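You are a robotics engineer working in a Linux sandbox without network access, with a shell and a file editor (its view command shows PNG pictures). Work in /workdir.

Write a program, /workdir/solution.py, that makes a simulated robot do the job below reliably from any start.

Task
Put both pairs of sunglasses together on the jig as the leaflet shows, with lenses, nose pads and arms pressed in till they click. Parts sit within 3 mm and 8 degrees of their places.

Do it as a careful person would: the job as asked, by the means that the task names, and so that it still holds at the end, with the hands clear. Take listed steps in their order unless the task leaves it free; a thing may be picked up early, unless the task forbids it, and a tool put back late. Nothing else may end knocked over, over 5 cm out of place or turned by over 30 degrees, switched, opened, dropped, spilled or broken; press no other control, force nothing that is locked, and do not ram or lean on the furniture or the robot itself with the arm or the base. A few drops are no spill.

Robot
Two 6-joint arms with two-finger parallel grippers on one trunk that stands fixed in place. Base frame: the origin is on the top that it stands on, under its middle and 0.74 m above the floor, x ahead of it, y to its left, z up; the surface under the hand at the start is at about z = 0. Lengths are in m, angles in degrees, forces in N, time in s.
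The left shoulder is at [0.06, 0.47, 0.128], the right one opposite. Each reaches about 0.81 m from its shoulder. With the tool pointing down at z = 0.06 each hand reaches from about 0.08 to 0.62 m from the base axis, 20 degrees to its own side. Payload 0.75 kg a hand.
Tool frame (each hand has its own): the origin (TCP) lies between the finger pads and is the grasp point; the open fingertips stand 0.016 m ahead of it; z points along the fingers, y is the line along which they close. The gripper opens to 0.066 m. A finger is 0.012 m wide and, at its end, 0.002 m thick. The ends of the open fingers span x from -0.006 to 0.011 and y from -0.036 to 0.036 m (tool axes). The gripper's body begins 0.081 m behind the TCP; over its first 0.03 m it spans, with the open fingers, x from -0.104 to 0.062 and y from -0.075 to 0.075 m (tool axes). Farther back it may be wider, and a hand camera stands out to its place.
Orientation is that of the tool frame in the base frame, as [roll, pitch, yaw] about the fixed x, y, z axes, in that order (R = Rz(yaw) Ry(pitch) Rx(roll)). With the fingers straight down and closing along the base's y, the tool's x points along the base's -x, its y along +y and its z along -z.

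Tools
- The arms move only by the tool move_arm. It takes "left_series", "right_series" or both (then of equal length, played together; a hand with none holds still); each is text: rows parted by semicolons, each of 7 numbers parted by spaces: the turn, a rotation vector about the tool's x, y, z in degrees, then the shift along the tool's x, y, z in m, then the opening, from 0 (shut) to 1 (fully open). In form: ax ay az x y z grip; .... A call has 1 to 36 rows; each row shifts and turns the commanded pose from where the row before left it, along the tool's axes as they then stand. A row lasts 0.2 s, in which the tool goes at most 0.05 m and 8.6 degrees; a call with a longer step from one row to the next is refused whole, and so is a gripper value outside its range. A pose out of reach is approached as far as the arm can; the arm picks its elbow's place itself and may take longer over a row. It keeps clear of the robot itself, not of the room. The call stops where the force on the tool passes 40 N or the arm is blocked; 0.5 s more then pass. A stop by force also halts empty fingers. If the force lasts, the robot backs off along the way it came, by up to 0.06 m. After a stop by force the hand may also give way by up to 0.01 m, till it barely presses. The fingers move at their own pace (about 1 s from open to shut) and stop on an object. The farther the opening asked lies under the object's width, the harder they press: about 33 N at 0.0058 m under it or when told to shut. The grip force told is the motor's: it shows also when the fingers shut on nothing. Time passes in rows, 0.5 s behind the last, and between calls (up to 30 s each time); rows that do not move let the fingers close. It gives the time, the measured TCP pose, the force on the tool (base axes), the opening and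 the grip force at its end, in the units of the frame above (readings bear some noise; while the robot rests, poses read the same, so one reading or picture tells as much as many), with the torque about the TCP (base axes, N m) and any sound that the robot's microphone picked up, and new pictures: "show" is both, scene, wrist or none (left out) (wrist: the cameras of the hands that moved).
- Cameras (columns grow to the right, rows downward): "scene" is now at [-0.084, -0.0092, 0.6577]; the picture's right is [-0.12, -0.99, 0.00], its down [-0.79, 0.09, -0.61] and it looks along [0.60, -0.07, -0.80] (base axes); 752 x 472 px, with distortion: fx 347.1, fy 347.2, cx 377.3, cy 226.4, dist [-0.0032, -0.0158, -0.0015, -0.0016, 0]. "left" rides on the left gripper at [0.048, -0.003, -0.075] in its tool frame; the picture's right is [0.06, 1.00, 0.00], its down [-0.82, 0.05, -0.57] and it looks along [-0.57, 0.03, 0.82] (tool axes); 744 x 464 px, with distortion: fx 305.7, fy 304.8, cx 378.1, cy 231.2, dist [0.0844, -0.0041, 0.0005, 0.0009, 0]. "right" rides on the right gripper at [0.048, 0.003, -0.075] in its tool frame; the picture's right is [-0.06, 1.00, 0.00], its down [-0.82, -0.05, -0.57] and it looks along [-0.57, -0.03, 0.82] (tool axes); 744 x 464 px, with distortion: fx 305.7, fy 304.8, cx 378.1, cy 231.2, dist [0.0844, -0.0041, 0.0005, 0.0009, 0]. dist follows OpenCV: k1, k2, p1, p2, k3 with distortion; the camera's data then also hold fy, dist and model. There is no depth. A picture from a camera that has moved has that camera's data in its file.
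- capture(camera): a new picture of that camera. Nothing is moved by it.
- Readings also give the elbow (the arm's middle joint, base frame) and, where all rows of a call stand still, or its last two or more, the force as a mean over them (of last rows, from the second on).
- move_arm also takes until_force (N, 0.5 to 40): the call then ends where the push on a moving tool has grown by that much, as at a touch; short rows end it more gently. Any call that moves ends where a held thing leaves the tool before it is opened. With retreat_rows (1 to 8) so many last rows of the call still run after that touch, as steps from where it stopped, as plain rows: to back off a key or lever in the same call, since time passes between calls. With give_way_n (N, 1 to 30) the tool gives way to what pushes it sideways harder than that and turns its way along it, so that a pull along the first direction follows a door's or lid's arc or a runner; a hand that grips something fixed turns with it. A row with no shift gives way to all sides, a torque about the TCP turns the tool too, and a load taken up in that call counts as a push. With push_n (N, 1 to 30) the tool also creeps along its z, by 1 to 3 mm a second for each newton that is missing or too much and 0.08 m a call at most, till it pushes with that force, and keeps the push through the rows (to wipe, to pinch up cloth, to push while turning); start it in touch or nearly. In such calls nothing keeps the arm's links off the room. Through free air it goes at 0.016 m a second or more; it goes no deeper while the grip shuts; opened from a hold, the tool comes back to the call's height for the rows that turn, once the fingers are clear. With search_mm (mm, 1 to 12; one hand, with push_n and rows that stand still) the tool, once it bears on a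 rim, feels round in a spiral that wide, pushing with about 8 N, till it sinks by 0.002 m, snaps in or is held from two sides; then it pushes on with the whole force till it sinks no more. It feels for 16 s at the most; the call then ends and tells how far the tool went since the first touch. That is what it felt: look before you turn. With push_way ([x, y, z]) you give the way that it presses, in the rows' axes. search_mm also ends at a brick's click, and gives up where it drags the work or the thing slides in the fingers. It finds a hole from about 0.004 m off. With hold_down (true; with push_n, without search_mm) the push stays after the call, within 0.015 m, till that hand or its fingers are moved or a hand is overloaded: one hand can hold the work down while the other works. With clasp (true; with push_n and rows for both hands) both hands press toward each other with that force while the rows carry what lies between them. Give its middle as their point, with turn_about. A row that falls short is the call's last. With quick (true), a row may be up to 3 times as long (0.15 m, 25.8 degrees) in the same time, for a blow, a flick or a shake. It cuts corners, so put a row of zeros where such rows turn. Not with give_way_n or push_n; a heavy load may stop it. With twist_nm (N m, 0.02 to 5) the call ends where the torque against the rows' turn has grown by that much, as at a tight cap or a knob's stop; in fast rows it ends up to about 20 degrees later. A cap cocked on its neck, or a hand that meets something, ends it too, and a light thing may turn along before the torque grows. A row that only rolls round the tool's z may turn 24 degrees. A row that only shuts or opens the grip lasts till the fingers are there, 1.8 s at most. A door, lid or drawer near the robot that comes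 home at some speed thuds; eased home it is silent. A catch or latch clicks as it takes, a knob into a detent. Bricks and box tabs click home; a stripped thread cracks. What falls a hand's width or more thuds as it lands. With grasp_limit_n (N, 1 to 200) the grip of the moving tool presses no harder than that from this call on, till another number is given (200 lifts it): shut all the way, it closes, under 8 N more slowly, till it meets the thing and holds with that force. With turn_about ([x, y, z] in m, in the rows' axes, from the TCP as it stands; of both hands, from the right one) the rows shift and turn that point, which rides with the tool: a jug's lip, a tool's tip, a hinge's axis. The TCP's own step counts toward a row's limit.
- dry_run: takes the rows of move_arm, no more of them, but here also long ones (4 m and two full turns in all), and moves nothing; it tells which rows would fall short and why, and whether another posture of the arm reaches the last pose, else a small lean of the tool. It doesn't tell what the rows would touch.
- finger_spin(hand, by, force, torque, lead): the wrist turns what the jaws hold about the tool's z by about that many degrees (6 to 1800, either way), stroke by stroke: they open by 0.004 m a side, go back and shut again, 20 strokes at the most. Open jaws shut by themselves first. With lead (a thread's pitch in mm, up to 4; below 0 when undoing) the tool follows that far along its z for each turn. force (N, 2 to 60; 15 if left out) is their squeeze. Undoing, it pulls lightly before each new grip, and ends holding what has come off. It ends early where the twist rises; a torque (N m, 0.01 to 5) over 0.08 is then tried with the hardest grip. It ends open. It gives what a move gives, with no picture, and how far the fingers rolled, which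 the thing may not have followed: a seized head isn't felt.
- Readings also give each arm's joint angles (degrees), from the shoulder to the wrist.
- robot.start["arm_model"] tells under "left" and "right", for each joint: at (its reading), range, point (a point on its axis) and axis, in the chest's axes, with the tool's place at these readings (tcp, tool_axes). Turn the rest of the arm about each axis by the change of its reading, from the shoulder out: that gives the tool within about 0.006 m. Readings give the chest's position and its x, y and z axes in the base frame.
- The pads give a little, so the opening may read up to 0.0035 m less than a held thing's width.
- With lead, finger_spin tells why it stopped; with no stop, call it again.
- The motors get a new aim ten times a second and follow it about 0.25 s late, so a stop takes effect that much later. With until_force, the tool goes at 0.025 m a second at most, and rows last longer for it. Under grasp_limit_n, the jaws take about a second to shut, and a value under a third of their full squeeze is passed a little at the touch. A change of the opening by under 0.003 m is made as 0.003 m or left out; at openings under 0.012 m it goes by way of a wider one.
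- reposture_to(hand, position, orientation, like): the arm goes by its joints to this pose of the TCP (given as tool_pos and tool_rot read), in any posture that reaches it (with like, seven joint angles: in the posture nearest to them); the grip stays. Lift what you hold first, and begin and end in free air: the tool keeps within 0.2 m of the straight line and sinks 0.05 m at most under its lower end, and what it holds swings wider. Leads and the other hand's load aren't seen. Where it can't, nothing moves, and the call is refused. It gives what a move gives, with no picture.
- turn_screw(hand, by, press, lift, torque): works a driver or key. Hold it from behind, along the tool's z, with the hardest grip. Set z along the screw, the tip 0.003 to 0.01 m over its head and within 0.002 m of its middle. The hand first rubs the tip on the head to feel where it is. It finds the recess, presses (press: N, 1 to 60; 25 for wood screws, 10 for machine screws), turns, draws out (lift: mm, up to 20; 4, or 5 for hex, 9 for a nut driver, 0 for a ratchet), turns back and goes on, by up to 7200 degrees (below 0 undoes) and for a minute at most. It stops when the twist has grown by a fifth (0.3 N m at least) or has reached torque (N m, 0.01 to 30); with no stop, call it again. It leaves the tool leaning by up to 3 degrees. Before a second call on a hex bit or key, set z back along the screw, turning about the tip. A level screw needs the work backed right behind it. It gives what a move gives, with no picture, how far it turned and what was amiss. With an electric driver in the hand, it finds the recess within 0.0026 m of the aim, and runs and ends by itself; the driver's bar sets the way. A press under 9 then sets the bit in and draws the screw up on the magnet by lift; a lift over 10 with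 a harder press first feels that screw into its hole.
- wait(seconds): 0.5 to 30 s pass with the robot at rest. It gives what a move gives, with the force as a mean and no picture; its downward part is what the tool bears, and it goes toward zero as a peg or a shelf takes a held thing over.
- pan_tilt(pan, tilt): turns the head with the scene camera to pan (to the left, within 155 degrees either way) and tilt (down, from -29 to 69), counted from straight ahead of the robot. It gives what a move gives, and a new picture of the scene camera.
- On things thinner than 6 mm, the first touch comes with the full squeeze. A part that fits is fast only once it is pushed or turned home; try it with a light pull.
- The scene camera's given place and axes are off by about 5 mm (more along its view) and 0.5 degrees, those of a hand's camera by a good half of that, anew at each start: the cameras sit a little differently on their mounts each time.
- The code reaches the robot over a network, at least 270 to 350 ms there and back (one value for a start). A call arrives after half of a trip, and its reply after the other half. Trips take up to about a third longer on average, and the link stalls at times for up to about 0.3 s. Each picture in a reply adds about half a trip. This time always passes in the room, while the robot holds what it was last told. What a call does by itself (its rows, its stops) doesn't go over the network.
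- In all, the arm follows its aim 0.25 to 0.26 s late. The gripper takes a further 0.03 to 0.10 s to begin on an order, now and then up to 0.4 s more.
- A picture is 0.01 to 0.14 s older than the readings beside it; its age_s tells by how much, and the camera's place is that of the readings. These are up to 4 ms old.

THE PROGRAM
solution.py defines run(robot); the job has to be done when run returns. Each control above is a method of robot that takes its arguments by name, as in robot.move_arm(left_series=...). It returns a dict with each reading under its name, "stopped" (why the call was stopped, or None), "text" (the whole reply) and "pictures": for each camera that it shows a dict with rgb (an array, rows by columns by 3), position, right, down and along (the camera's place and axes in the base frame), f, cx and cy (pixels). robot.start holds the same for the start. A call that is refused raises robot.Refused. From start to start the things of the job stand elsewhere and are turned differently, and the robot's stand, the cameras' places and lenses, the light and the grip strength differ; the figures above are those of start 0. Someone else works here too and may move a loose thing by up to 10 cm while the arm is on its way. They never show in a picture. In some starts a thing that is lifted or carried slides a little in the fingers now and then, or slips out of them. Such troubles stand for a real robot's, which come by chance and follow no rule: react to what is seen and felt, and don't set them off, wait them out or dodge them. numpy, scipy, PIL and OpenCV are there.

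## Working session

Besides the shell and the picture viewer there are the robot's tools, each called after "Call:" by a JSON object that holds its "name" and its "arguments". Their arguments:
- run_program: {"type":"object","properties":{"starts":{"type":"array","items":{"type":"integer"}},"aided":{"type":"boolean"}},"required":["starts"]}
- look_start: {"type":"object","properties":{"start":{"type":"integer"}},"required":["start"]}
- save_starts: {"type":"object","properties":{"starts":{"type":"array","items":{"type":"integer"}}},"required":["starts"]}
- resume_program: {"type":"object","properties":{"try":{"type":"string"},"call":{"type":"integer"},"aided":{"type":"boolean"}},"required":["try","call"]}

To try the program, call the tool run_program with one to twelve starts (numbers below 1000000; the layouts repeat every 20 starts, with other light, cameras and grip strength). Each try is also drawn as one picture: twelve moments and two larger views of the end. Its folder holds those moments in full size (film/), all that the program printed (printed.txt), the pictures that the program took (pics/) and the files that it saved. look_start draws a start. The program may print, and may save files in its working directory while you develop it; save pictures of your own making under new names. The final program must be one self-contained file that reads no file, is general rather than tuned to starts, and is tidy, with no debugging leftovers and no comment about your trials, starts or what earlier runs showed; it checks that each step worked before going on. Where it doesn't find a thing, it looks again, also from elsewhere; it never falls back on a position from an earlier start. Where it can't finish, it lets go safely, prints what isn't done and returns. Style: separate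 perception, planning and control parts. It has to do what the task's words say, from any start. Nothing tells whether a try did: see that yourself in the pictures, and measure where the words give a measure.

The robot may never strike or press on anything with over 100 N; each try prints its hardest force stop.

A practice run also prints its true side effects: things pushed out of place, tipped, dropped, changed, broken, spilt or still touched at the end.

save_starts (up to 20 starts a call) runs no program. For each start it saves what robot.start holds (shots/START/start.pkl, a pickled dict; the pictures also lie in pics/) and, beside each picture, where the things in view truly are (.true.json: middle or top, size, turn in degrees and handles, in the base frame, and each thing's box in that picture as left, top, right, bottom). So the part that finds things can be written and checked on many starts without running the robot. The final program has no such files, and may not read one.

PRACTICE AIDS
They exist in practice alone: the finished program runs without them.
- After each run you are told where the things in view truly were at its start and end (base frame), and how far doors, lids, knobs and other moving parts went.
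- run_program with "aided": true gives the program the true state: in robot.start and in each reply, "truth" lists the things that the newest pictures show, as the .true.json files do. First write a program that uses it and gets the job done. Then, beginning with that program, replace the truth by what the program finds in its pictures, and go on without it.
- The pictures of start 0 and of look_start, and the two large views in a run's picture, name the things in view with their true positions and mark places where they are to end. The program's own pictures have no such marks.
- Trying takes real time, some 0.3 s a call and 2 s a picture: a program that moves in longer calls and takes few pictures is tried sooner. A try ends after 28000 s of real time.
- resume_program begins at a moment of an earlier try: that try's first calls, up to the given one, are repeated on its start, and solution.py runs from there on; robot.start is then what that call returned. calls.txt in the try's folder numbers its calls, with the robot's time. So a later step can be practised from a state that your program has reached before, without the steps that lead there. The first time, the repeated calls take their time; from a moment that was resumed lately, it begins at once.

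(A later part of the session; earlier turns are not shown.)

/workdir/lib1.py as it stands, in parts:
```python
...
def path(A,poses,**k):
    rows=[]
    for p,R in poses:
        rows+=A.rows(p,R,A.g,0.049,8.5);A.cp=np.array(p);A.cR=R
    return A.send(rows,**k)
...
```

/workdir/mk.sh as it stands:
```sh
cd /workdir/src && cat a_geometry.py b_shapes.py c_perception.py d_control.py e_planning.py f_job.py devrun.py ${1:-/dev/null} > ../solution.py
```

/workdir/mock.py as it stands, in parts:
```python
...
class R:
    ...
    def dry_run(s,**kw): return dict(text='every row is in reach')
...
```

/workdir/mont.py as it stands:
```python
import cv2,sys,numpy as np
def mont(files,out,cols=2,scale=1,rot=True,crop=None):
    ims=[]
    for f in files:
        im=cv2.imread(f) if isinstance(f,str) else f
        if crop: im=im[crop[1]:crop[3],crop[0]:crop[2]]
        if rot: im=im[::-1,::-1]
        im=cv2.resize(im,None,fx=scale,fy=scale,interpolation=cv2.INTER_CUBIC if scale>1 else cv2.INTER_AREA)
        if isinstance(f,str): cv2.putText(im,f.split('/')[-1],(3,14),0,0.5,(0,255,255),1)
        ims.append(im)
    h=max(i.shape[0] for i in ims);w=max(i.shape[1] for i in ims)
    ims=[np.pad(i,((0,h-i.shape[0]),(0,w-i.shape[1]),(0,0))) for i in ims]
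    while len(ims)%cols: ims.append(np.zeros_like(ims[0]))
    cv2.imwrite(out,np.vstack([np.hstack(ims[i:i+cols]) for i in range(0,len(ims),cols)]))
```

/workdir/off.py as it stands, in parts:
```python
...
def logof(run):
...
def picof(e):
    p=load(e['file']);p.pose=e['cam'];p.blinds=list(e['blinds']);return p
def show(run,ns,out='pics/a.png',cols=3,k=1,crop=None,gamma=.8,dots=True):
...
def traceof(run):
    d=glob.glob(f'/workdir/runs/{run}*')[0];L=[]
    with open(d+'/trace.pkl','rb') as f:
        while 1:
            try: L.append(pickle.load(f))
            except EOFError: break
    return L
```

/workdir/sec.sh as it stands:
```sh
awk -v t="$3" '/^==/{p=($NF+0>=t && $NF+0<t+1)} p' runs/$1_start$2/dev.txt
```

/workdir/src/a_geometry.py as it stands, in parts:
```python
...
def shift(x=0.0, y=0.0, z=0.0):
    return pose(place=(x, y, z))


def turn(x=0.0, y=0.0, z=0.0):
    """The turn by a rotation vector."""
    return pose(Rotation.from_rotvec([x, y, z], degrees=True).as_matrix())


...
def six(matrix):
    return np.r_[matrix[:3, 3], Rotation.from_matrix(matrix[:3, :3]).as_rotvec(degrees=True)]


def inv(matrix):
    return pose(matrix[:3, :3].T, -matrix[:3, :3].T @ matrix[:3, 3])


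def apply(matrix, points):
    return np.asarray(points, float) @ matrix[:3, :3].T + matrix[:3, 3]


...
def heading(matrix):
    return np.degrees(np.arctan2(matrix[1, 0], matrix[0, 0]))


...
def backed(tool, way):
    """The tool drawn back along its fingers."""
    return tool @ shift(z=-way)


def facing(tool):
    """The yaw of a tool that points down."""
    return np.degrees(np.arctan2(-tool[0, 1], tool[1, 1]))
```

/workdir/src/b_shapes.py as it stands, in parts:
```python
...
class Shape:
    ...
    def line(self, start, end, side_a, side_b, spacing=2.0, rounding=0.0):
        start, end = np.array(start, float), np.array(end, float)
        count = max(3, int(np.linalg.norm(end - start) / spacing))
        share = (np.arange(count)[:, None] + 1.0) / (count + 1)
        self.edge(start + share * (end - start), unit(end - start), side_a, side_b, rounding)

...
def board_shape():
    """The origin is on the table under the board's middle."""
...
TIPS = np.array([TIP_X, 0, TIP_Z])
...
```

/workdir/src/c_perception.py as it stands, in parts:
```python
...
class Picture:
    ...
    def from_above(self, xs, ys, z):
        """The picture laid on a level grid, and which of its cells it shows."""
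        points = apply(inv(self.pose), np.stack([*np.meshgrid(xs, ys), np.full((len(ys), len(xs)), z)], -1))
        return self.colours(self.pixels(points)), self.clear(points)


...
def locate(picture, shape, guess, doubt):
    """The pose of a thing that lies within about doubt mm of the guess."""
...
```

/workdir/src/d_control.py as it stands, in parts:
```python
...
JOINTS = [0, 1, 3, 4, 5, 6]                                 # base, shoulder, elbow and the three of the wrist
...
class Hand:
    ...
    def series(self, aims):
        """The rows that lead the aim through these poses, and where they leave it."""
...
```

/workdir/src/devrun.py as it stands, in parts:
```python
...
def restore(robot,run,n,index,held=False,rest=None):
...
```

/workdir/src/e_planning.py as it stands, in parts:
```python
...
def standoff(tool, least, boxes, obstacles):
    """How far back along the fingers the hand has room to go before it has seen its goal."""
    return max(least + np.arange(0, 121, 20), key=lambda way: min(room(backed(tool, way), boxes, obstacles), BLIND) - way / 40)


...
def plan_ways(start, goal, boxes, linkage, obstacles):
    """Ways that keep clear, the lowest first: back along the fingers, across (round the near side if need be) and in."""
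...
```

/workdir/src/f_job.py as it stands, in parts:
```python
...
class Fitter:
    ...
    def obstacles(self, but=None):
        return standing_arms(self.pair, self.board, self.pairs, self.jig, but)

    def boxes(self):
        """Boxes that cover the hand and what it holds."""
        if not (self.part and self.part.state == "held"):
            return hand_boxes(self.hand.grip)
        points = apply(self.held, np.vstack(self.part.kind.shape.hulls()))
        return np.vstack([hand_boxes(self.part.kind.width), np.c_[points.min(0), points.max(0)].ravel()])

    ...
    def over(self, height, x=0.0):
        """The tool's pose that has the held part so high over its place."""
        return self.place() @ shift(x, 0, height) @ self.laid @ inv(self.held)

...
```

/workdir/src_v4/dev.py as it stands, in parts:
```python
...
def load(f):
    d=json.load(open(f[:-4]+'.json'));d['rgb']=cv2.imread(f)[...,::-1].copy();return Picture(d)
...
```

```bash
cd /workdir && awk '/^==/{c++} c==3' runs/040_start109/dev.txt | cut -c1-150 | head -24; cat > /tmp/a.py <<'E'
exec(open('off.py').read())
L=logof('040_start109')
for e in L:
    if 24<=e['n']<=28: print(e['n'],e['name'],e['time'],[(x['name'],x['centre'],x['yaw'],x['tilt']) for x in e['truth'] if 'lens' in x['name'] and 'green' in x['name']])
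for e in traceof('040_start109'):
    if 255<e['t']<290 and e['side']=='left': print(e['t'],apply(e['pose'],TIPS).round(1),'%.0f'%facing(e['pose']),e['opening'],e['force'])
E
python /tmp/a.py | cut -c1-200; grep -v "^ " runs/040_start109/printed.txt | head -5; ls runs/040_start109 runs/040_start109/film | head -40
```

```text
== tortoiseshell lens [ 0.  33.5  2.5] 235.4
   plan [  11.49    1.     90.   -120.  ]
   22 board  0.81 303 [ 7.02  4.8  -2.91  0.9   0.35  0.72]
   22 part   1.00  80 [ 0.12 -0.1   0.14 -0.   -0.01  0.04]
   23 board  0.87 297 [-2.41 -1.24  0.93  0.1   1.38 -0.23]
   23 part   1.00  80 [ 0.07 -0.05  0.16  0.    0.    0.28]
   24 board  0.98 219 [-2.34 -1.11  0.31 -0.35  0.26 -0.38]
   24 part   1.00  80 [ 0.04 -0.08  0.08 -0.02  0.04  0.15]
   settle 1 2s [ 0.72 -0.52] 1.10 [0.4  0.52 0.19] [ 0.05 -0.19]
   settle 1 2s [-0.13  1.17] 0.43 [-0.17  0.09  0.27] [ 0.05 -0.19]
   25 board  0.93 169 [-1.37 -0.24  0.06 -0.03  0.   -0.12]
   25 part   0.96  77 [ 0.06 -0.05 -0.06 -0.07  0.02 -0.  ]
   settle 5 11s [-0.12  0.17] 0.28 [-0.04 -0.01  0.42] [-0.03 -0.2 ]
   grip 44.6 [ 0.06 -0.15 -0.38 -0.09 -0.14 -0.08] [-0.21  0.19 -0.04 -0.1  -0.1   0.  ]
   26 held   0.95  59 [-0.29  0.04  0.09  0.78 -1.57 -0.  ]
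   -> held 276.9
   way -24
   27 held   0.90  56 [ 0.06  0.01  0.27 -1.32  0.93  0.  ]
   27 jig    0.76 229 [ 7.71 -1.92  3.31 -0.71 -1.18  0.46]
   27 front  0.89 110 [-0.18  0.07  0.01  0.18  0.13 -0.23]
   28 jig    0.85 263 [-2.45 -0.87 -0.24 -0.09 -0.2  -0.32]
   28 front  0.81 167 [-0.01  0.09  0.23  0.23  0.12 -0.24]
   settle 4 12s [-0.37 -0.59] 0.41 [0.12 0.16 0.25] [-0.17  0.17]
   29 jig    0.82 262 [-0.51  0.14  0.38 -0.2  -0.7   0.06]
24 board 250.3 [('green lens', [0.194, 0.24, 0.023], -88.0, 0), ('green lens', [0.3, -0.048, 0.034], 103.0, 0)]
24 part 250.3 [('green lens', [0.194, 0.24, 0.023], -88.0, 0), ('green lens', [0.3, -0.048, 0.034], 103.0, 0)]
25 board 257.9 [('green lens', [0.194, 0.24, 0.023], -88.0, 0), ('green lens', [0.3, -0.048, 0.034], 103.0, 0)]
25 part 257.9 [('green lens', [0.194, 0.24, 0.023], -88.0, 0), ('green lens', [0.3, -0.048, 0.034], 103.0, 0)]
26 held 275.1 [('green lens', [0.193, 0.24, 0.035], -88.0, 1), ('green lens', [0.3, -0.048, 0.034], 103.0, 0)]
27 held 286.5 [('green lens', [0.288, 0.006, 0.093], 60.0, 2), ('green lens', [0.3, -0.049, 0.034], 103.0, 0)]
27 jig 286.5 [('green lens', [0.288, 0.006, 0.093], 60.0, 2), ('green lens', [0.3, -0.049, 0.034], 103.0, 0)]
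27 front 286.5 [('green lens', [0.288, 0.006, 0.093], 60.0, 2), ('green lens', [0.3, -0.049, 0.034], 103.0, 0)]
28 jig 289.9 [('green lens', [0.298, 0.016, 0.047], 60.0, 1), ('green lens', [0.3, -0.049, 0.034], 103.0, 0)]
28 front 289.9 [('green lens', [0.298, 0.016, 0.047], 60.0, 1), ('green lens', [0.3, -0.049, 0.034], 103.0, 0)]
256.6 [195.7 239.1  20.8] 94 55.4 [0.03 0.48 1.86]
257.9 [195.6 239.2  20.6] 94 55.4 [-0.17  0.39  1.16]
259.9 [192.9 239.3  19.3] 93 55.4 [ 2.71 -3.05  0.09]
261.5 [193.1 238.8  20.6] 93 55.4 [ 1.49 -2.42 -3.03]
264.3 [194.3 240.8  20.1] 94 55.4 [ 0.77 -1.86  0.85]
267.6 [193.3 239.8  20.2] 93 55.4 [-0.94  0.97 -0.31]
269.2 [194.5 239.8  20.5] 93 55.4 [-0.75  0.92 -1.32]
270.8 [194.4 240.2  20.6] 94 55.4 [ 0.89 -0.91 -1.42]
272.4 [194.2 240.4  20.6] 94 44.6 [-0.41  0.52 -0.3 ]
273.9 [193.4 240.8  31.7] 94 44.6 [-0.6  0.  -4.7]
275.1 [193.7 240.6  32. ] 93 44.6 [-0.11 -0.2  -4.52]
276.9 [192.1 249.   76. ] 94 44.6 [ 0.2 -0.9 -3.9]
285.3 [288.9   4.4  91.6] -117 44.6 [-4.2 10.3 -1. ]
286.5 [289.1   4.2  91.7] -117 44.6 [-4.55 11.17 -2.2 ]
288.6 [299.2  13.3  45.2] -117 44.6 [  4.7 -12.6  -0.1]
289.9 [299.3  13.5  45.3] -117 44.6 [  4.55 -12.23  -0.48]
Not done: the arm could not be fitted
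Not done: the arm could not be fitted
m m m l h o m m m m l o
runs/040_start109:
calls.txt
dev.txt
film
film.png
keys.pkl
log.pkl
pics
printed.txt
solution.py
trace.pkl

runs/040_start109/film:
00_0s.png
01_49s.png
02_90s.png
03_148s.png
04_215s.png
05_337s.png
06_454s.png
07_620s.png
08_726s.png
09_897s.png
10_1048s.png
11_1136s.png
```

```bash
cd /workdir && cat > /tmp/a.py <<'E'
exec(open('off.py').read())
for d in sorted(glob.glob('runs/0[234]*')):
    if not os.path.exists(d+'/log.pkl'): continue
    L=[]
    with open(d+'/log.pkl','rb') as f:
        while 1:
            try: e=pickle.load(f);e.pop('shape',None);L.append(e)
            except EOFError: break
    last={};out=[]
    for e in L:
        for x in e.get('truth') or []:
            if 'centre' not in x or any(w in x['name'] for w in('lens','arm','pad','front')): continue
            c=np.array(x['centre'])*1000
            if x['name'] in last and np.linalg.norm(c-last[x['name']][0])>12: out.append('%s n%d t%.0f %s'%(x['name'][:14],e['n'],e['time'],(c-last[x['name']][0]).round().astype(int).tolist()))
            last[x['name']]=(c,e['time'])
    if out: print(d[5:],out[:3])
E
python /tmp/a.py | cut -c1-220; python - <<'E'
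import json,glob
print([ (x['name']) for x in json.load(open(glob.glob('/workdir/shots/9/pics/*scene*.true.json')[0]))] if 1 else '')
E
```

```text
Traceback (most recent call last):
  File "/tmp/a.py", line 7, in <module>
    try: e=pickle.load(f);e.pop('shape',None);L.append(e)
                          ~~~~~^^^^^^^^^^^^^^
TypeError: pop expected at most 1 argument, got 2
Traceback (most recent call last):
  File "<stdin>", line 2, in <module>
TypeError: string indices must be integers, not 'str'
```

```bash
cd /workdir && cat > /tmp/a.py <<'E'
exec(open('off.py').read())
exec(open('src/d_control.py').read())
import collections
np.set_printoptions(precision=2,suppress=True)
for run in ('040_start102','040_start104','040_start106','040_start111','040_start108'):
    T=traceof(run)
    for side in('left','right'):
        S=[e for e in T if e['side']==side];A=collections.defaultdict(list)
        for a,b in zip(S,S[1:]):
            dq=(b['joints']-a['joints'])[JOINTS]
            for j in range(6):
                if abs(dq[j])>1.5 and np.abs(dq).max()<12 and np.abs(b['lead']).max()<3: A[j,dq[j]>0].append(b['lead'][j])
        if len(S)>100: print(run[4:],side[0],' | '.join('%5.2f±%.2f %5.2f±%.2f'%(np.median(A[j,False] or [9]),np.std(A[j,False] or [9]),np.median(A[j,True] or [9]),np.std(A[j,True] or [9])) for j in range(6)))
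E
python /tmp/a.py
```

```text
start102 l -0.03±0.16  0.28±0.16 | -0.74±0.40  0.45±0.32 | -0.53±0.28  0.39±0.20 |  0.11±0.51  0.50±0.35 | -0.39±0.23  0.40±0.23 | -0.21±0.31 -0.10±0.57
start104 l -0.21±0.16 -0.03±0.06 | -0.57±0.54  0.42±0.20 | -0.47±0.26  0.69±0.48 |  0.49±0.24  0.66±0.12 | -0.41±0.36  0.21±0.25 | -0.50±0.40 -0.30±0.42
start106 l -0.07±0.12  0.09±0.05 | -0.89±0.47  0.32±0.24 | -0.20±0.52  0.87±0.37 |  0.10±0.42  0.36±0.41 | -0.34±0.26  0.13±0.21 | -0.02±0.43  0.29±0.68
start106 r -0.10±0.11  0.26±0.16 | -0.64±0.25  0.58±0.16 | -0.72±0.15  0.21±0.20 | -0.76±0.95 -0.31±0.91 | -0.26±0.19  0.33±0.17 |  0.32±0.89  0.56±0.90
start111 l -0.14±0.12  0.19±0.13 | -0.70±0.27  0.32±0.13 | -0.59±0.17  0.48±0.10 |  0.43±0.58  0.70±0.57 | -0.46±0.14  0.21±0.19 | -0.44±0.55 -0.09±0.54
start108 r  0.07±0.16  0.30±0.07 | -0.55±0.30  0.45±0.27 | -0.72±0.25  0.54±0.09 | -0.66±0.62 -0.51±0.51 |  0.03±0.37  0.30±0.37 |  0.06±0.67  0.36±0.82
```

```bash
cd /workdir && cat > /tmp/a.py <<'E'
exec(open('off.py').read())
for d in sorted(glob.glob('runs/0[234]*')):
    if not os.path.exists(d+'/log.pkl'): continue
    L=[]
    with open(d+'/log.pkl','rb') as f:
        while 1:
            try: e=pickle.load(f)
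            except EOFError: break
            if isinstance(e,dict): e.pop('shape',None);L.append(e)
    last={};out=[]
    for e in L:
        for x in e.get('truth') or []:
            if 'centre' not in x or any(w in x['name'] for w in('lens','arm','pad','front')): continue
            c=np.array(x['centre'])*1000
            if x['name'] in last and np.linalg.norm(c-last[x['name']][0])>12: out.append('%s n%d t%.0f %s'%(x['name'][:14],e['n'],e['time'],(c-last[x['name']][0]).round().astype(int).tolist()))
            last[x['name']]=(c,e['time'])
    if out: print(d[5:],out[:3])
print(list(last))
E
python /tmp/a.py | cut -c1-260
```

```text
034_start2 ['coral parts bo n77 t756 [2, -8, 24]', 'coral parts bo n78 t778 [11, -25, -24]']
037_start102 ['leaflet n280 t3491 [28, 2, 0]']
037_start106 ['coral parts bo n165 t2102 [-4, 0, 28]', 'coral parts bo n166 t2109 [-102, 211, 17]', 'sunglasses jig n166 t2109 [6, 34, 0]']
037_start109 ['tortoiseshell  n27 t277 [-8, -31, 0]', 'coral parts bo n186 t2566 [-135, 175, 11]']
037_start111 ['coral parts bo n158 t1980 [-8, -42, 0]']
040_start103 ['tortoiseshell  n42 t460 [-4, 3, 26]', 'tortoiseshell  n43 t481 [-47, -273, -5]', 'sunglasses jig n43 t481 [13, -76, 0]']
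040_start109 ['tortoiseshell  n27 t286 [-8, -28, 0]', 'tortoiseshell  n42 t481 [-3, 2, 24]', 'tortoiseshell  n43 t488 [23, -207, 10]']
['sunglasses jig', 'coral parts board', 'tortoiseshell parts board', 'leaflet', 'succulent']
```

```bash
cd /workdir && cat > /tmp/a.py <<'E'
exec(open('off.py').read())
np.set_printoptions(precision=1,suppress=True,linewidth=200)
for run,t0,t1 in (('040_start111',443,1150),):
  L=logof(run);k=None
  for i,e in enumerate(L):
    if t0<e['time']<t1 and e['name'] in('held','part'):
        so=[x for x in L if x['n']==e['n'] and x['name']=='socket'];
        arms=[x for x in e['truth'] if x['name'].startswith('tort') and 'arm' in x['name']]
        a=min(arms,key=lambda x:np.linalg.norm(np.array(x['centre'][:2])*1000-e['pose'][:2,3]))
        fr=[x for x in e['truth'] if x['name'].startswith('tort') and 'front' in x['name']]
        print(e['n'],int(e['time']),e['name'],six(inv(so[0]['pose'])@e['pose']) if so else '',(six(inv(e['pose'])@e['tool']@shift(*TIPS))[[0,2,4]]),(np.array(a['centre'])*1000).astype(int),a['tilt'],int(a['foot_top_z'][0]*1000),[(np.array(f['centre'])*1000).astype(int).tolist()+[f['yaw'],f['tilt']] for f in fr])
E
python /tmp/a.py | cut -c1-200; sh sec.sh 040 111 745 | grep -E "push|off |grip|plan" | head -24 | cut -c1-120
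```

```text
41 449 part  [-45.3  94.3 133.2] [381 360  80] 1 9 [[349, 185, 36, -90.0, 0]]
42 452 part  [-19.3  62.8 132.5] [381 360  80] 1 9 [[349, 185, 36, -90.0, 0]]
43 460 part  [ -1.   44.6 131.8] [381 360  80] 1 9 [[349, 185, 36, -90.0, 0]]
44 495 held  [  0.5  43.  132.2] [378 360 115] 1 45 [[349, 185, 36, -90.0, 0]]
45 502 held  [  0.3  43.8 132.6] [299 128 128] 2 58 [[349, 185, 36, -90.0, 0]]
46 506 held  [  0.3  43.8 132.7] [334 123 121] 1 51 [[349, 185, 36, -90.0, 0]]
47 518 held [ 2.2 -1.   8.9  0.3 -1.2  0.4] [  0.6  44.  133.6] [350 119 113] 0 44 [[349, 185, 36, -90.0, 0]]
48 549 held [-0.1 -0.4  8.9  0.2 -0.3 -0.1] [  0.6  44.  133.7] [349 120 114] 1 44 [[349, 185, 36, -90.0, 0]]
49 556 held [-0.5 -0.1  6.3  0.2 -0.6 -0.9] [  0.6  43.9 133.5] [350 119 111] 1 41 [[349, 185, 36, -90.0, 1]]
50 559 held [-1.3 -1.1  9.1 -0.2  2.2  0.2] [  0.7  43.3 132. ] [351 119 113] 2 43 [[349, 185, 36, -90.0, 0]]
51 572 held [ 2.   0.6  9.  -0.1 -2.5  0.1] [  1.4  43.7 134.4] [351 121 113] 1 43 [[349, 185, 36, -90.0, 0]]
52 576 held [-0.7 -1.   8.7  0.   0.7  0.1] [  0.6  44.  133.7] [351 119 114] 2 43 [[349, 185, 36, -90.0, 0]]
53 585 held [ 0.5  0.1  8.8  0.3 -0.  -0.3] [  0.6  44.  133.7] [352 120 114] 2 43 [[349, 185, 36, -90.0, 0]]
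54 592 held [ 0.4  0.4  5.8  0.6 -0.2 -0.5] [  0.6  44.  133.7] [352 120 111] 2 41 [[349, 185, 36, -90.0, 0]]
55 596 held [ 2.2  0.3  8.6 -0.1 -0.7  0.3] [  1.4  43.8 134.7] [354 120 113] 2 43 [[349, 185, 36, -90.0, 0]]
56 620 held [-0.4 -0.1  8.7 -0.2  0.   0.5] [  1.4  43.8 134.6] [352 120 114] 3 43 [[349, 185, 36, -90.0, 0]]
57 629 held [-0.7  0.4  6.   0.5 -0.5 -0.2] [  1.4  43.8 134.6] [352 120 111] 3 41 [[349, 185, 36, -89.0, 0]]
58 638 held [ 0.4 -0.6  8.   0.1 -0.1 -0. ] [  1.5  43.9 134.9] [355 119 113] 4 43 [[350, 185, 36, -89.0, 0]]
59 666 held [ 0.6 -0.5  8.9 -0.  -0.1 -0.2] [  1.4  43.9 134.9] [356 119 114] 4 43 [[350, 185, 36, -89.0, 0]]
60 673 held [ 0.3 -0.   6.3  0.1 -0.2 -0.9] [  1.5  43.8 134.8] [356 120 111] 4 40 [[350, 185, 36, -88.0, 0]]
61 677 held [-0.1 -0.8  8.2  0.1  0.1  0.7] [  1.4  43.9 134.9] [356 119 114] 4 43 [[350, 185, 36, -89.0, 0]]
62 683 held [-0.9 -0.9  9.5 -0.   0.   1.1] [  1.4  43.9 134.8] [355 119 115] 4 44 [[350, 185, 36, -89.0, 0]]
63 713 held [-0.3 -0.1  9.3 -0.9  0.3  0.3] [  1.4  43.9 134.9] [356 121 115] 4 44 [[350, 185, 36, -89.0, 0]]
64 720 held [-0.3  0.3  6.1 -0.1  0.9 -0.3] [  1.4  43.9 134.7] [357 120 111] 4 40 [[350, 185, 36, -88.0, 0]]
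65 728 held [ 1.3  0.2  8.5 -0.1  0.3  0.6] [  1.4  43.8 134.6] [357 120 113] 4 43 [[350, 185, 36, -88.0, 0]]
66 752 part  [-50.9 119.8 141.3] [413 418  79] 2 9 [[350, 185, 36, -89.0, 0]]
67 755 part  [-13.   68.7 140.4] [413 418  79] 2 9 [[350, 185, 36, -89.0, 0]]
68 766 part  [ -0.5  44.2 140.3] [413 418  79] 2 9 [[350, 185, 36, -89.0, 0]]
69 787 held  [  2.9  43.5 138.5] [410 417 115] 1 45 [[350, 185, 36, -89.0, 0]]
70 793 held  [  3.2  43.6 138.2] [307 255 131] 2 61 [[350, 185, 36, -89.0, 0]]
71 797 held  [  3.2  43.6 138.2] [334 252 122] 4 51 [[350, 185, 36, -89.0, 0]]
72 809 held [-0.  -0.7 10.6  0.9  0.2 -0.3] [  3.4  43.7 137.8] [353 249 114] 2 44 [[350, 185, 36, -89.0, 0]]
73 827 held [ 0.8  0.3  8.7  0.  -0.6  0. ] [  3.2  43.6 138.1] [352 250 112] 3 41 [[350, 185, 36, -89.0, 0]]
74 846 held [ 0.1 -0.7  9.7 -0.   0.1  0.1] [  3.2  43.6 138.2] [353 250 113] 2 43 [[350, 185, 36, -89.0, 0]]
75 853 held [ 0.1 -0.3  6.2  0.6  0.7  0.7] [  3.3  43.6 138.1] [354 249 110] 2 40 [[349, 185, 36, -91.0, 1]]
76 859 held [-1.6 -0.5  8.5 -0.2  1.6  0.7] [  4.7  43.4 137.1] [355 249 112] 2 41 [[350, 185, 36, -91.0, 0]]
77 870 held [ 2.2 -0.   8.9  0.4 -1.2  0.4] [  4.   43.3 138.3] [355 250 112] 4 41 [[350, 185, 36, -91.0, 0]]
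78 882 held [-1.7 -0.   8.5  0.4  1.  -0.5] [  4.8  43.5 136.9] [354 249 112] 3 41 [[350, 185, 36, -90.0, 0]]
79 906 held [ 3.2 -1.4 10.4  0.3 -1.7 -0.1] [  4.   43.3 138.4] [355 248 114] 4 43 [[350, 185, 36, -90.0, 0]]
80 918 held [-2.4 -0.4  9.2  0.   1.6  0.3] [  4.8  43.5 136.9] [354 250 113] 2 42 [[350, 185, 36, -90.0, 0]]
81 943 held [ 1.6  1.   6.1  1.2 -1.6 -0.2] [  4.5  43.4 137.3] [356 250 110] 4 39 [[350, 185, 37, -91.0, 2]]
82 949 held [-2.3 -1.4  8.5 -0.3  2.3  0.9] [  6.   43.7 136.1] [357 249 112] 2 42 [[350, 185, 36, -90.0, 0]]
83 975 held [ 5.4  0.   9.9  0.3 -3.2 -0. ] [  4.5  43.4 139.3] [358 250 113] 4 42 [[350, 185, 36, -90.0, 0]]
84 994 held [-1.7 -1.1  8.8  0.1  1.5 -0.1] [  5.1  43.5 138. ] [356 249 112] 1 42 [[350, 185, 36, -90.0, 0]]
85 1014 held [-2.4  0.3  8.6  0.3  1.3  0.2] [  5.9  43.6 136.5] [356 250 112] 3 42 [[350, 185, 36, -90.0, 0]]
86 1018 held [ 2.8  0.5  8.9  0.4 -2.2  0.5] [  4.7  43.4 138.7] [356 250 112] 4 41 [[350, 185, 36, -90.0, 0]]
87 1053 held [ 0.2 -0.6  7.1  0.9  0.  -0.2] [  4.8  43.4 138.6] [357 249 110] 2 40 [[350, 186, 36, -91.0, 1]]
88 1057 held [-3.   0.4 10.   0.3  1.7  0.2] [  5.3  43.6 137.2] [356 251 113] 2 43 [[350, 186, 36, -91.0, 0]]
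89 1078 held [ 4.6  0.1  8.9 -0.1 -2.5  0.6] [  4.1  43.8 139.5] [358 251 112] 3 42 [[350, 186, 36, -91.0, 0]]
90 1099 held [-1.7 -0.6  8.9 -0.   1.7 -0.3] [  5.   43.5 137.8] [357 250 112] 1 42 [[350, 186, 36, -91.0, 0]]
91 1105 held [ 3.4  0.2  9.1  0.3 -1.7  0.2] [  4.2  43.8 139.3] [358 251 113] 3 42 [[350, 186, 36, -91.0, 0]]
92 1132 held [-1.2  0.6  8.5 -0.   2.1 -0.1] [  5.1  44.  137.4] [358 251 113] 1 43 [[350, 186, 36, -91.0, 0]]
   plan [19.2  0.   0.   0. ]
   grip 3.9 [-1.63 -0.36  0.27 -0.16 -0.16  0.3 ] [ 0.8   0.11 -0.13 -0.02  0.33 -0.37]
   off [ 1.09 -0.7   6.71]
   off seen [ 0.05 -0.28  6.22]
   off [1.21 0.37 6.18]
   off seen [1.6  0.98 6.05]
   off [ 0.79 -0.07  7.03]
   off seen [ 0.16 -0.62  7.09]
   off [0.03 1.43 2.23]
   push 4 [-1.12  2.49 -0.99] [-0.24 -0.76  2.03]
   push 8 [-0.69  2.68 -1.38] [-0.6  -0.36  9.62]
   push 12 [-0.68  2.69 -1.48] [-1.6   2.34 12.89]
   push 16 [-0.08  2.35 -1.77] [-1.47 -0.17 16.32]
   push 20 [-0.07  2.76 -1.97] [-0.98  0.2  19.86]
   push 24 [ 0.02  2.79 -1.97] [-2.07  0.33 22.96]
   push 28 [ 0.7   2.69 -1.97] [-2.61  1.09 25.53]
   push 32 [ 0.78  2.72 -2.18] [-0.94  0.3  28.79]
   off [2.42 0.55 5.53]
   off seen [1.39 0.87 5.87]
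   off [ 0.5  -0.29  6.38]
   off seen [ 0.95 -0.12  6.36]
   off [3.17 1.49 6.42]
   off seen [1.27 1.01 4.63]
   off [0.29 0.93 1.95]
```

```bash
cd /workdir && cat > /tmp/a.py <<'E'
exec(open('off.py').read())
np.set_printoptions(precision=1,suppress=True,linewidth=200)
show('040_start111',[45,47,70,72],'pics/a.png',2)
for run in ('040_start111','040_start106','040_start104','040_start102','040_start114','040_start108'):
  L=logof(run);seq=[]
  for i,e in enumerate(L):
    if e['name']=='jig':
        armish=np.degrees(np.arccos(-e['tool'][2,2]))>33
        if armish: seq.append('%d:%.1f'%(e['n'],six(turn(z=-heading(e['pose']))@e['pose'])[4]))
  print(run,' '.join(seq[:44]))
E
python /tmp/a.py
```

```text
040_start111 45:-1.7 46:-1.5 47:-1.5 48:-1.6 49:-1.2 50:-1.7 51:-1.5 52:-1.7 53:-1.6 54:-1.3 55:-1.6 56:-1.6 57:-1.0 58:-1.0 59:-0.8 60:-0.6 61:-0.5 62:-0.4 63:-0.2 64:-0.4 65:-0.6 70:-1.8 71:-0.7 72:-0.3 73:-0.2 74:-0.3 75:-0.8 76:-1.2 77:-1.1 78:-1.0 79:-1.0 80:-1.2 81:-0.0 82:-1.0 83:-0.9 84:-1.0 85:-0.9 86:-0.8 87:-0.7 88:-1.1 89:-1.0 90:-1.2 91:-1.0 92:-1.0
040_start106 44:-2.1 45:-0.9 46:-0.8 47:-0.8 48:-0.7 49:-0.9 50:-1.4 51:-1.6 52:-1.4 53:-1.4 54:-1.3 55:-1.4 56:-1.4 57:-1.4 58:-1.4 59:-1.5 60:-1.5 61:-1.7 62:-1.5 67:-1.5 68:-0.8 69:-0.8 70:-0.9 71:-1.0 72:-0.9 73:-1.0 92:0.6 93:-1.7 94:-2.4 95:-2.1 96:-1.7 97:-2.0 98:-0.8 123:1.4 124:1.8 125:1.8 126:1.9 131:0.4 132:0.6 133:1.3 134:1.3
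040_start104 44:-3.4 45:-3.4 46:-3.2 47:-3.4 48:-3.1 49:-3.2 50:-3.2 55:-3.3 56:-3.1 57:-2.6 58:-2.6 59:-2.5 60:-2.6 61:-2.7 62:-2.7
040_start102 46:3.4 47:3.3 48:3.4 49:3.3 50:3.4 51:3.2 52:3.4 57:2.9 58:3.5 59:3.5 60:3.6
040_start114 43:-0.9 44:-0.6 45:-0.7 46:-0.6 47:-0.8 52:-1.0 53:0.5 54:2.4 55:2.1
040_start108 50:3.5 51:3.6 52:3.4 57:3.0 58:2.7 59:3.1 60:3.2 61:3.4 62:3.3 63:3.4
```

View /workdir/pics/a.png

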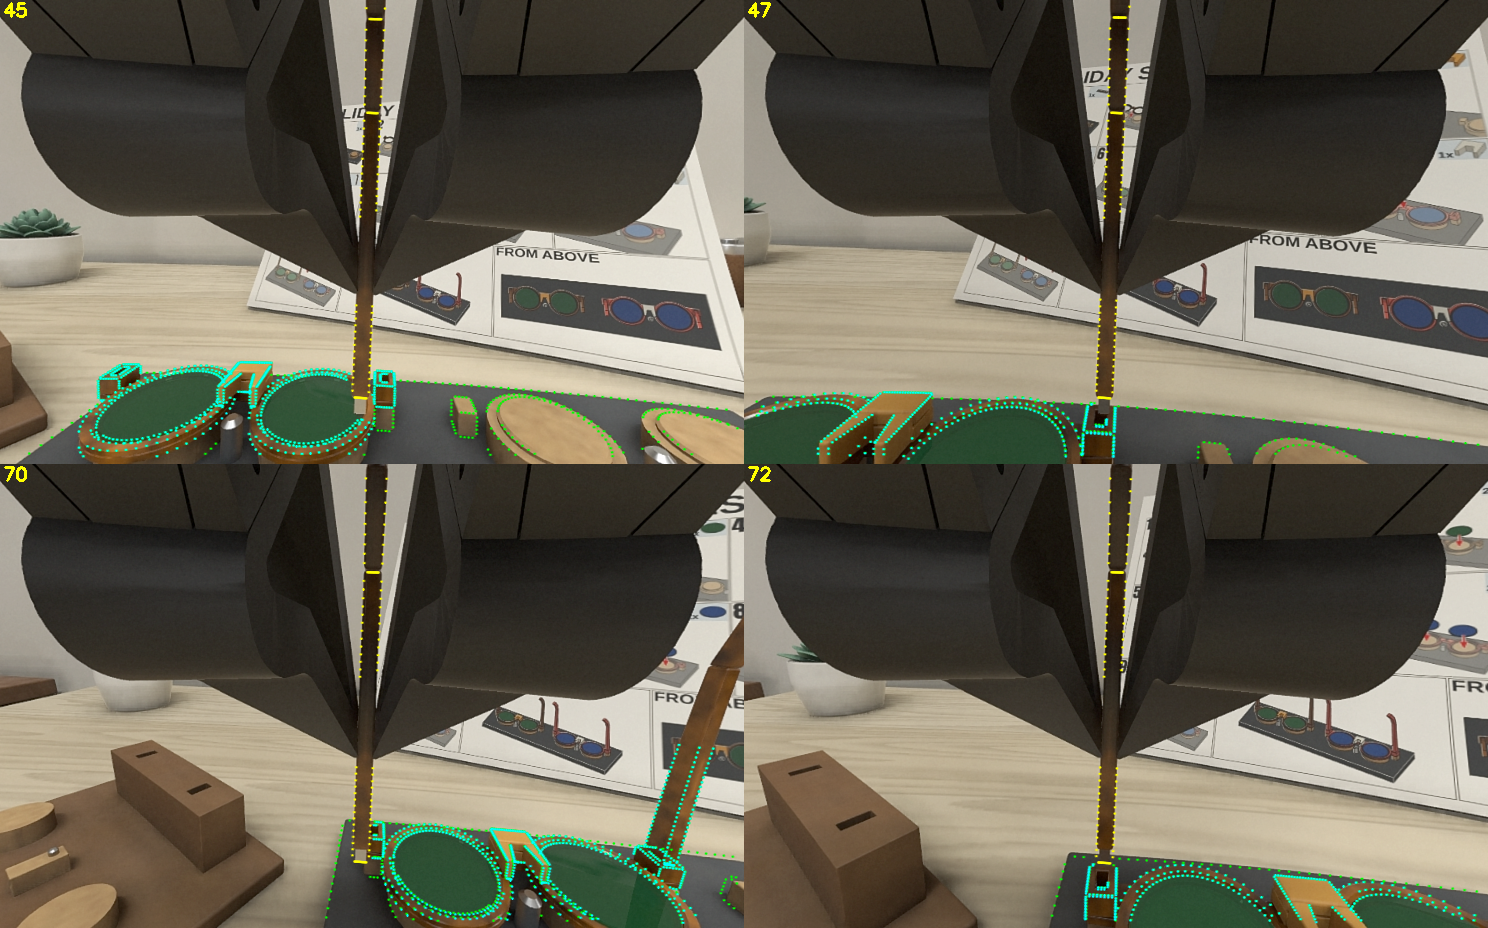

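```bash
cd /workdir && cat > /tmp/a.py <<'E'
exec(open('off.py').read())
show('040_start111',[45,47,49,69,70,72,75],'pics/a1.png',7,k=4,crop=(335,350,390,460),dots=False,gamma=.6)
show('040_start111',[45,47,49,69,70,72,75],'pics/a2.png',7,k=4,crop=(335,350,390,460),gamma=.6)
cv2.imwrite('pics/a.png',np.vstack([cv2.imread(f'pics/a{i}.png') for i in (1,2)]))
E
python /tmp/a.py
```

```text
(no output)
```

View /workdir/pics/a.png

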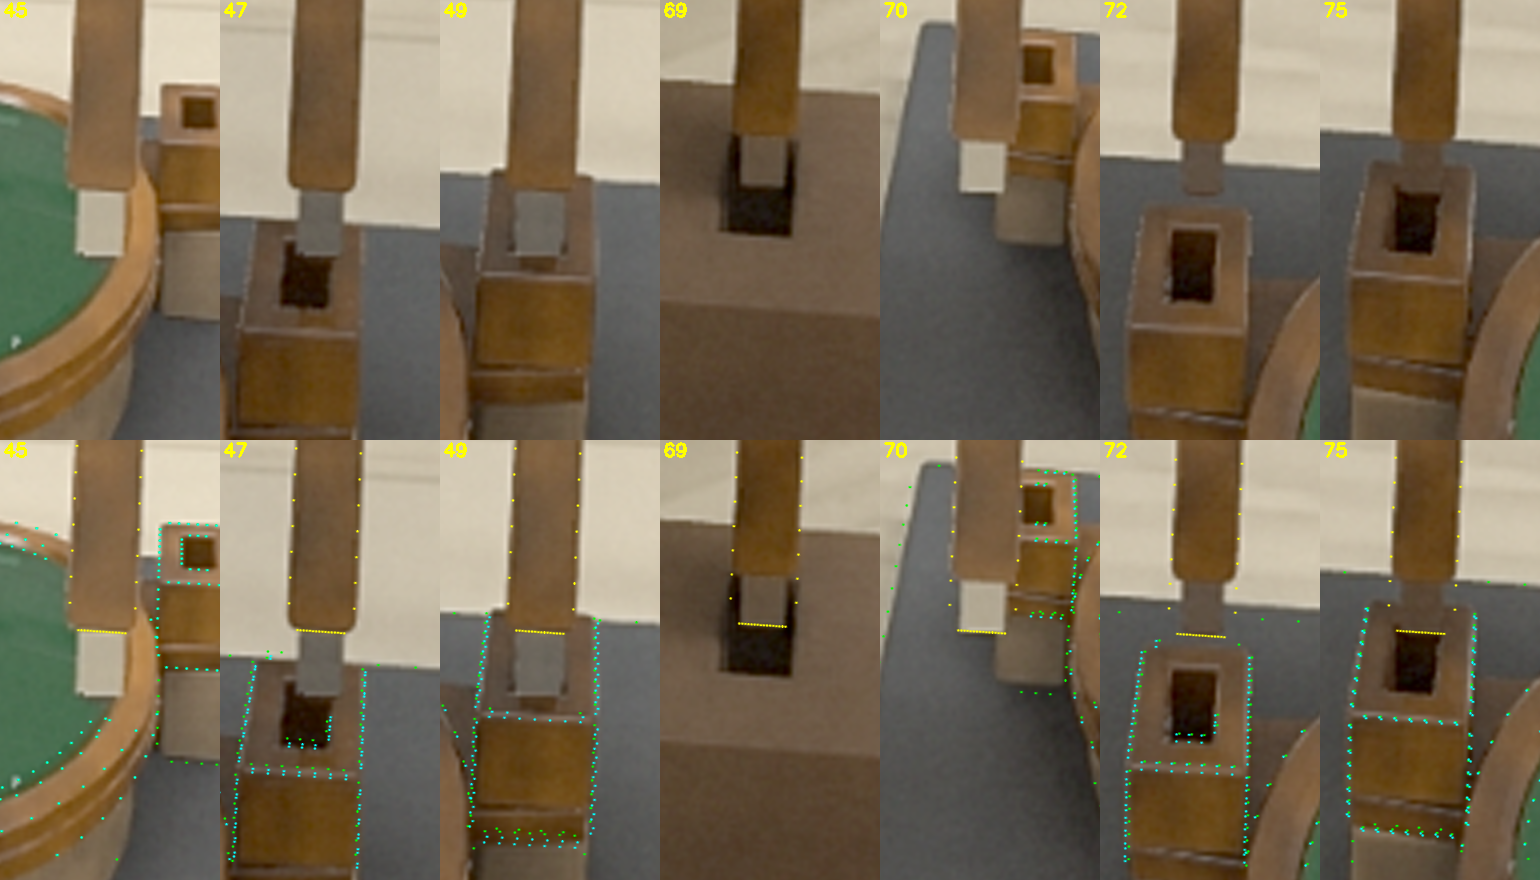

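```bash
cd /workdir && cat > /tmp/a.py <<'E'
exec(open('off.py').read())
np.set_printoptions(precision=2,suppress=True,linewidth=200)
def top(run,n,guess=None,z=43.5):
    L=logof(run);e=[e for e in L if e['n']==n][0];p=picof(e)
    b=guess if guess is not None else [x for x in L if x['name']=='board' and x['n']<=n and x['side']==e['side']][-1]['pose']
    f=locate(p,board_shape(),b,8);print(n,f.share,f.count,six(inv(b)@f.pose))
    p.pose=inv(f.pose)@p.pose
    xs,ys=np.arange(50,80,.1),np.arange(-60,60,.1)
    c,_=p.from_above(xs,ys,z);im=(255*(np.clip(c,0,255)[...,::-1]/255)**.6).astype(np.uint8).transpose(1,0,2)[::-1,::-1].copy()
    for x in (60,70): cv2.line(im,(0,int((80-x)*10)),(1200,int((80-x)*10)),(0,255,255),1)
    for y in (-40,-30,30,40): cv2.line(im,(int((60-y)*10),0),(int((60-y)*10),300),(0,255,255),1)
    return im
cv2.imwrite('pics/a.png',np.vstack([top('040_start111',n) for n in (68,69,70,66)]))
E
python /tmp/a.py; sh sec.sh 040 111 745 | head -16 | cut -c1-130
```

```text
68 0.9452054794520548 138 [ 0.02  0.3   0.01 -0.13  0.02 -0.18]
69 0.989247311827957 92 [-2.4   1.01  0.69  0.04 -0.36  0.3 ]
70 0.8786127167630058 152 [15.3  -9.14  8.14 -1.59 -2.26 -1.04]
66 0.9847328244274809 129 [-0.6   0.3   0.8  -0.03  0.44 -0.17]
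== tortoiseshell arm [13.05 65.55  3.55] 745.5
   plan [19.2  0.   0.   0. ]
   66 board  0.86 237 [-4.18  5.19 -2.58  0.49 -0.42 -0.78]
   66 part   0.90 132 [ 0.08 -0.03  0.03  0.    0.26  0.63]
   67 board  0.84 229 [-0.12 -3.26  0.47  0.03  0.42 -0.3 ]
   67 part   0.87 122 [-0.34 -0.01 -0.04 -0.02 -0.38  0.01]
   settle 2 3s [-0.65  0.16] 2.98 [-0.55  0.84  0.82] [-0.14 -0.18]
   settle 2 3s [-1.12 -0.25] 1.30 [ 0.11  0.33 -0.38] [-0.1  -0.11]
   68 board  0.92 229 [ 0.53 -1.32  0.27 -0.1   0.05 -0.22]
   68 part   0.96 102 [ 0.    0.01 -0.21  0.04 -0.03  0.05]
   settle 4 14s [-0.04  0.51] -0.11 [-0.11 -0.13 -0.01] [-0.03  0.07]
   grip 3.9 [-1.63 -0.36  0.27 -0.16 -0.16  0.3 ] [ 0.8   0.11 -0.13 -0.02  0.33 -0.37]
   69 held   0.98 103 [-3.14  0.11  0.46  0.3   2.31  0.18]
   -> held 788.9
   70 held   0.96 101 [-0.67  0.04 -0.1   0.02  0.38  0.2 ]
   70 jig    0.75 535 [-0.08 -0.89 -0.24  1.16 -1.26  2.43]
```

View /workdir/pics/a.png

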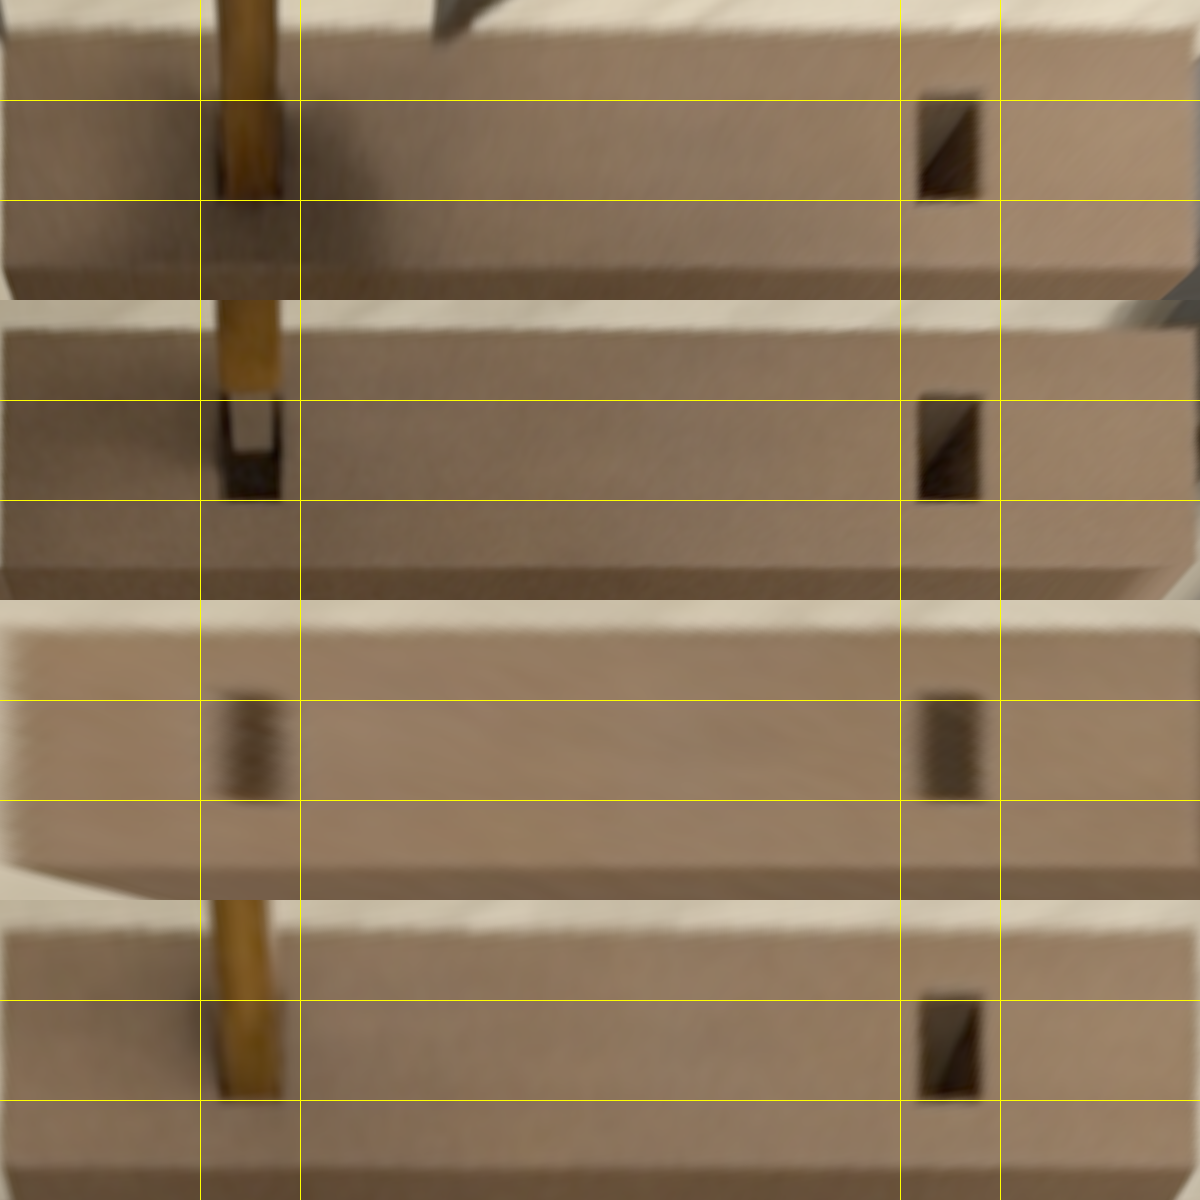

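```bash
cd /workdir && for r in runs/03[3-9]*; do [ -f $r/dev.txt ] && awk -v r=$r '/^==/{p=$2" "$3; t=$NF; last=""} /left the tool; the commanded pose is now the measured one \[|not between/{print r,p,t,"after:",substr(last,1,22),"|",substr($0,1,50)} !/SLID/{last=$0}' $r/dev.txt; done | cut -c6-220 | head -30; echo; for r in runs/03[3-9]*; do [ -f $r/dev.txt ] && awk -v r=$r '/^==/{p=$3} /SLID/{s=$0; sub(/.*\[/,"",s); sub(/\]/,"",s); split(s,v," "); d=sqrt(v[1]^2+v[2]^2+v[3]^2); a=sqrt(v[4]^2+v[5]^2+v[6]^2); if (d>1||a>4) printf "%s %s %.1f %.0f; ", substr(r,6), p, d, a}' $r/dev.txt; done | cut -c1-1500; grep -c "^==" runs/037*/dev.txt | tr '\n' ' '
```

```text
037_start109 coral arm 2485.4 after: !! 2546.0 None ["right | !! 2553.1 stopped in row 15 (right hand): the held

037_start102 arm 3.6 3; 037_start102 arm 7.1 5; 037_start102 arm 5.4 6; 037_start102 arm 4.0 2; 037_start102 arm 3.6 2; 037_start102 arm 2.8 0; 037_start102 arm 2.0 1; 037_start102 arm 4.3 3; 037_start102 arm 6.7 6; 037_start102 arm 5.8 5; 037_start102 arm 5.3 7; 037_start102 arm 8.3 8; 037_start102 arm 2.5 1; 037_start102 arm 4.2 1; 037_start102 arm 2.4 1; 037_start102 arm 4.5 3; 037_start102 arm 2.3 0; 037_start102 lens 0.7 28; 037_start102 arm 3.1 3; 037_start102 arm 5.5 4; 037_start102 arm 4.6 4; 037_start102 arm 7.9 6; 037_start102 arm 4.4 4; 037_start102 arm 11.7 14; 037_start102 arm 11.1 22; 037_start102 arm 26.2 22; 037_start102 arm 5.0 5; 037_start102 arm 3.9 3; 037_start102 arm 2.6 9; 037_start102 arm 6.0 2; 037_start102 arm 3.0 1; 037_start102 arm 12.5 3; 037_start102 arm 4.7 2; 037_start103 arm 4.4 0; 037_start103 arm 5.1 3; 037_start103 arm 4.4 0; 037_start103 arm 8.4 9; 037_start103 arm 7.3 12; 037_start103 arm 3.4 0; 037_start104 front 2.7 4; 037_start106 arm 2.6 0; 037_start106 lens 0.6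 26; 037_start106 arm 4.5 5; 037_start106 arm 2.7 2; 037_start106 arm 4.6 2; 037_start106 arm 5.9 6; 037_start106 arm 4.6 4; 037_start106 arm 12.2 11; 037_start106 arm 5.8 3; 037_start108 arm 2.9 1; 037_start109 arm 5.1 5; 037_start109 arm 9.9 9; 037_start109 arm 3.1 3; 037_start109 arm 20.1 25; 037_start111 lens 1.0 4; 037_start111 arm 5.1 2; 037_start111 arm 2.7 0; 037_start111 arm 8.2 10; 037_start111 arm 9.7 7; 037_start111 arm 1.2 4; 037_start114 front 1.2 2; 037_start114 f
runs/037_start102/dev.txt:10 runs/037_start103/dev.txt:12 runs/037_start104/dev.txt:11 runs/037_start106/dev.txt:12 runs/037_start108/dev.txt:12 runs/037_start109/dev.txt:12 runs/037_start111/dev.txt:12 runs/037_start112/dev.txt:12 runs/037_start114/dev.txt:11 runs/037_start115/dev.txt:12 
```

```bash
cd /workdir && sed -n '/def pick/,/def lay/p' runs/037_start102/solution.py | tail -22; grep -n "^FRONT" -A2 runs/037_start102/solution.py; grep -n -B3 -A2 "stopped" runs/040_start108/calls.txt | cut -c1-330 | head; sed -n '/^ *3[0-9] /p' runs/040_start108/calls.txt | cut -c1-200 | head -12
```

```text
        hand.grip = max(kind.opening, 40)
        where = self.approach(where @ grasp, lambda doubt: self.see_source(doubt) @ grasp, (VIEW, 24)) @ inv(grasp)
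        hand.grip = kind.opening
        hand.move(backed(where @ grasp, 3), pace=8)
        hand.settle(where @ grasp, TIPS, 1.2, (-0.3, 1.8), rounds=4)
        where = self.see_source(3)
        hand.settle(where @ grasp, TIPS, 0.6, (-0.5, 0.7))
        hand.relax(hold=3)
        self.gripped = self.held = pinched(inv(hand.pose) @ where @ taken, kind)
        p0 = hand.pose  #dev
        hand.set_grip(0)
        say('   grip', hand.opening, six(inv(where @ grasp) @ p0), six(inv(p0) @ hand.pose))  #dev
        if not self.holds():
            raise Trouble(f"the fingers missed the {kind.name}")
        part.state = "held"
        lifted = shift(z=42 if kind is ARM else 14) @ hand.pose
        hand.move(lifted, pace=5)
        self.picture()
        self.gripped = self.held
        hand.move(backed(lifted, 10 if kind is ARM else 45), pace=15)

    def lay(self):
791:FRONT = Kind("front", front_shape(), 2 * RIM_RADIUS, 66, [2, 2, 1, 2, 1, 2],
792-             [tips_at(0, -side * RIM_Y, -0.5, side * yaw, pitch)
793-              for pitch in (-5, 5, 15, 25) for yaw in (90, 70, 110) for side in (-1, 1)])
30 55.3 s move_arm
31 57.5 s move_arm
32 59.1 s move_arm
33 61.0 s move_arm
34 62.4 s move_arm
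35 63.6 s move_arm
36 66.3 s move_arm
37 67.3 s move_arm
38 69.3 s move_arm
39 71.1 s move_arm
```

```bash
cd /workdir && grep -E " (27[5-9]|28[0-6])\.[0-9] s" runs/040_start109/calls.txt; cat > src/exp.py <<'E'
def run(robot):
    F=restore(robot,'040_start109',26,2,held=True);h=F.hand
    F.laid=turn(z=-120)
    goal=F.over(3.5);goal=backed(goal,standoff(goal,55,F.boxes(),F.obstacles()))
    print(h.joints,h.linkage.ranges.tolist())
    for corners in plan_ways(h.pose,goal,F.boxes(),h.linkage,F.obstacles()):
        t=robot.dry_run(**h.series(corners)[0])['text']
        print([apply(c,TIPS).round().astype(int).tolist()+[round(facing(c))] for c in corners],t[:260].replace('\n',' '))
E
sh mk.sh exp.py
```

```text
145 275.1 s move_arm
146 276.9 s move_arm
147 277.6 s dry_run
148 285.3 s move_arm
149 286.5 s move_arm
```

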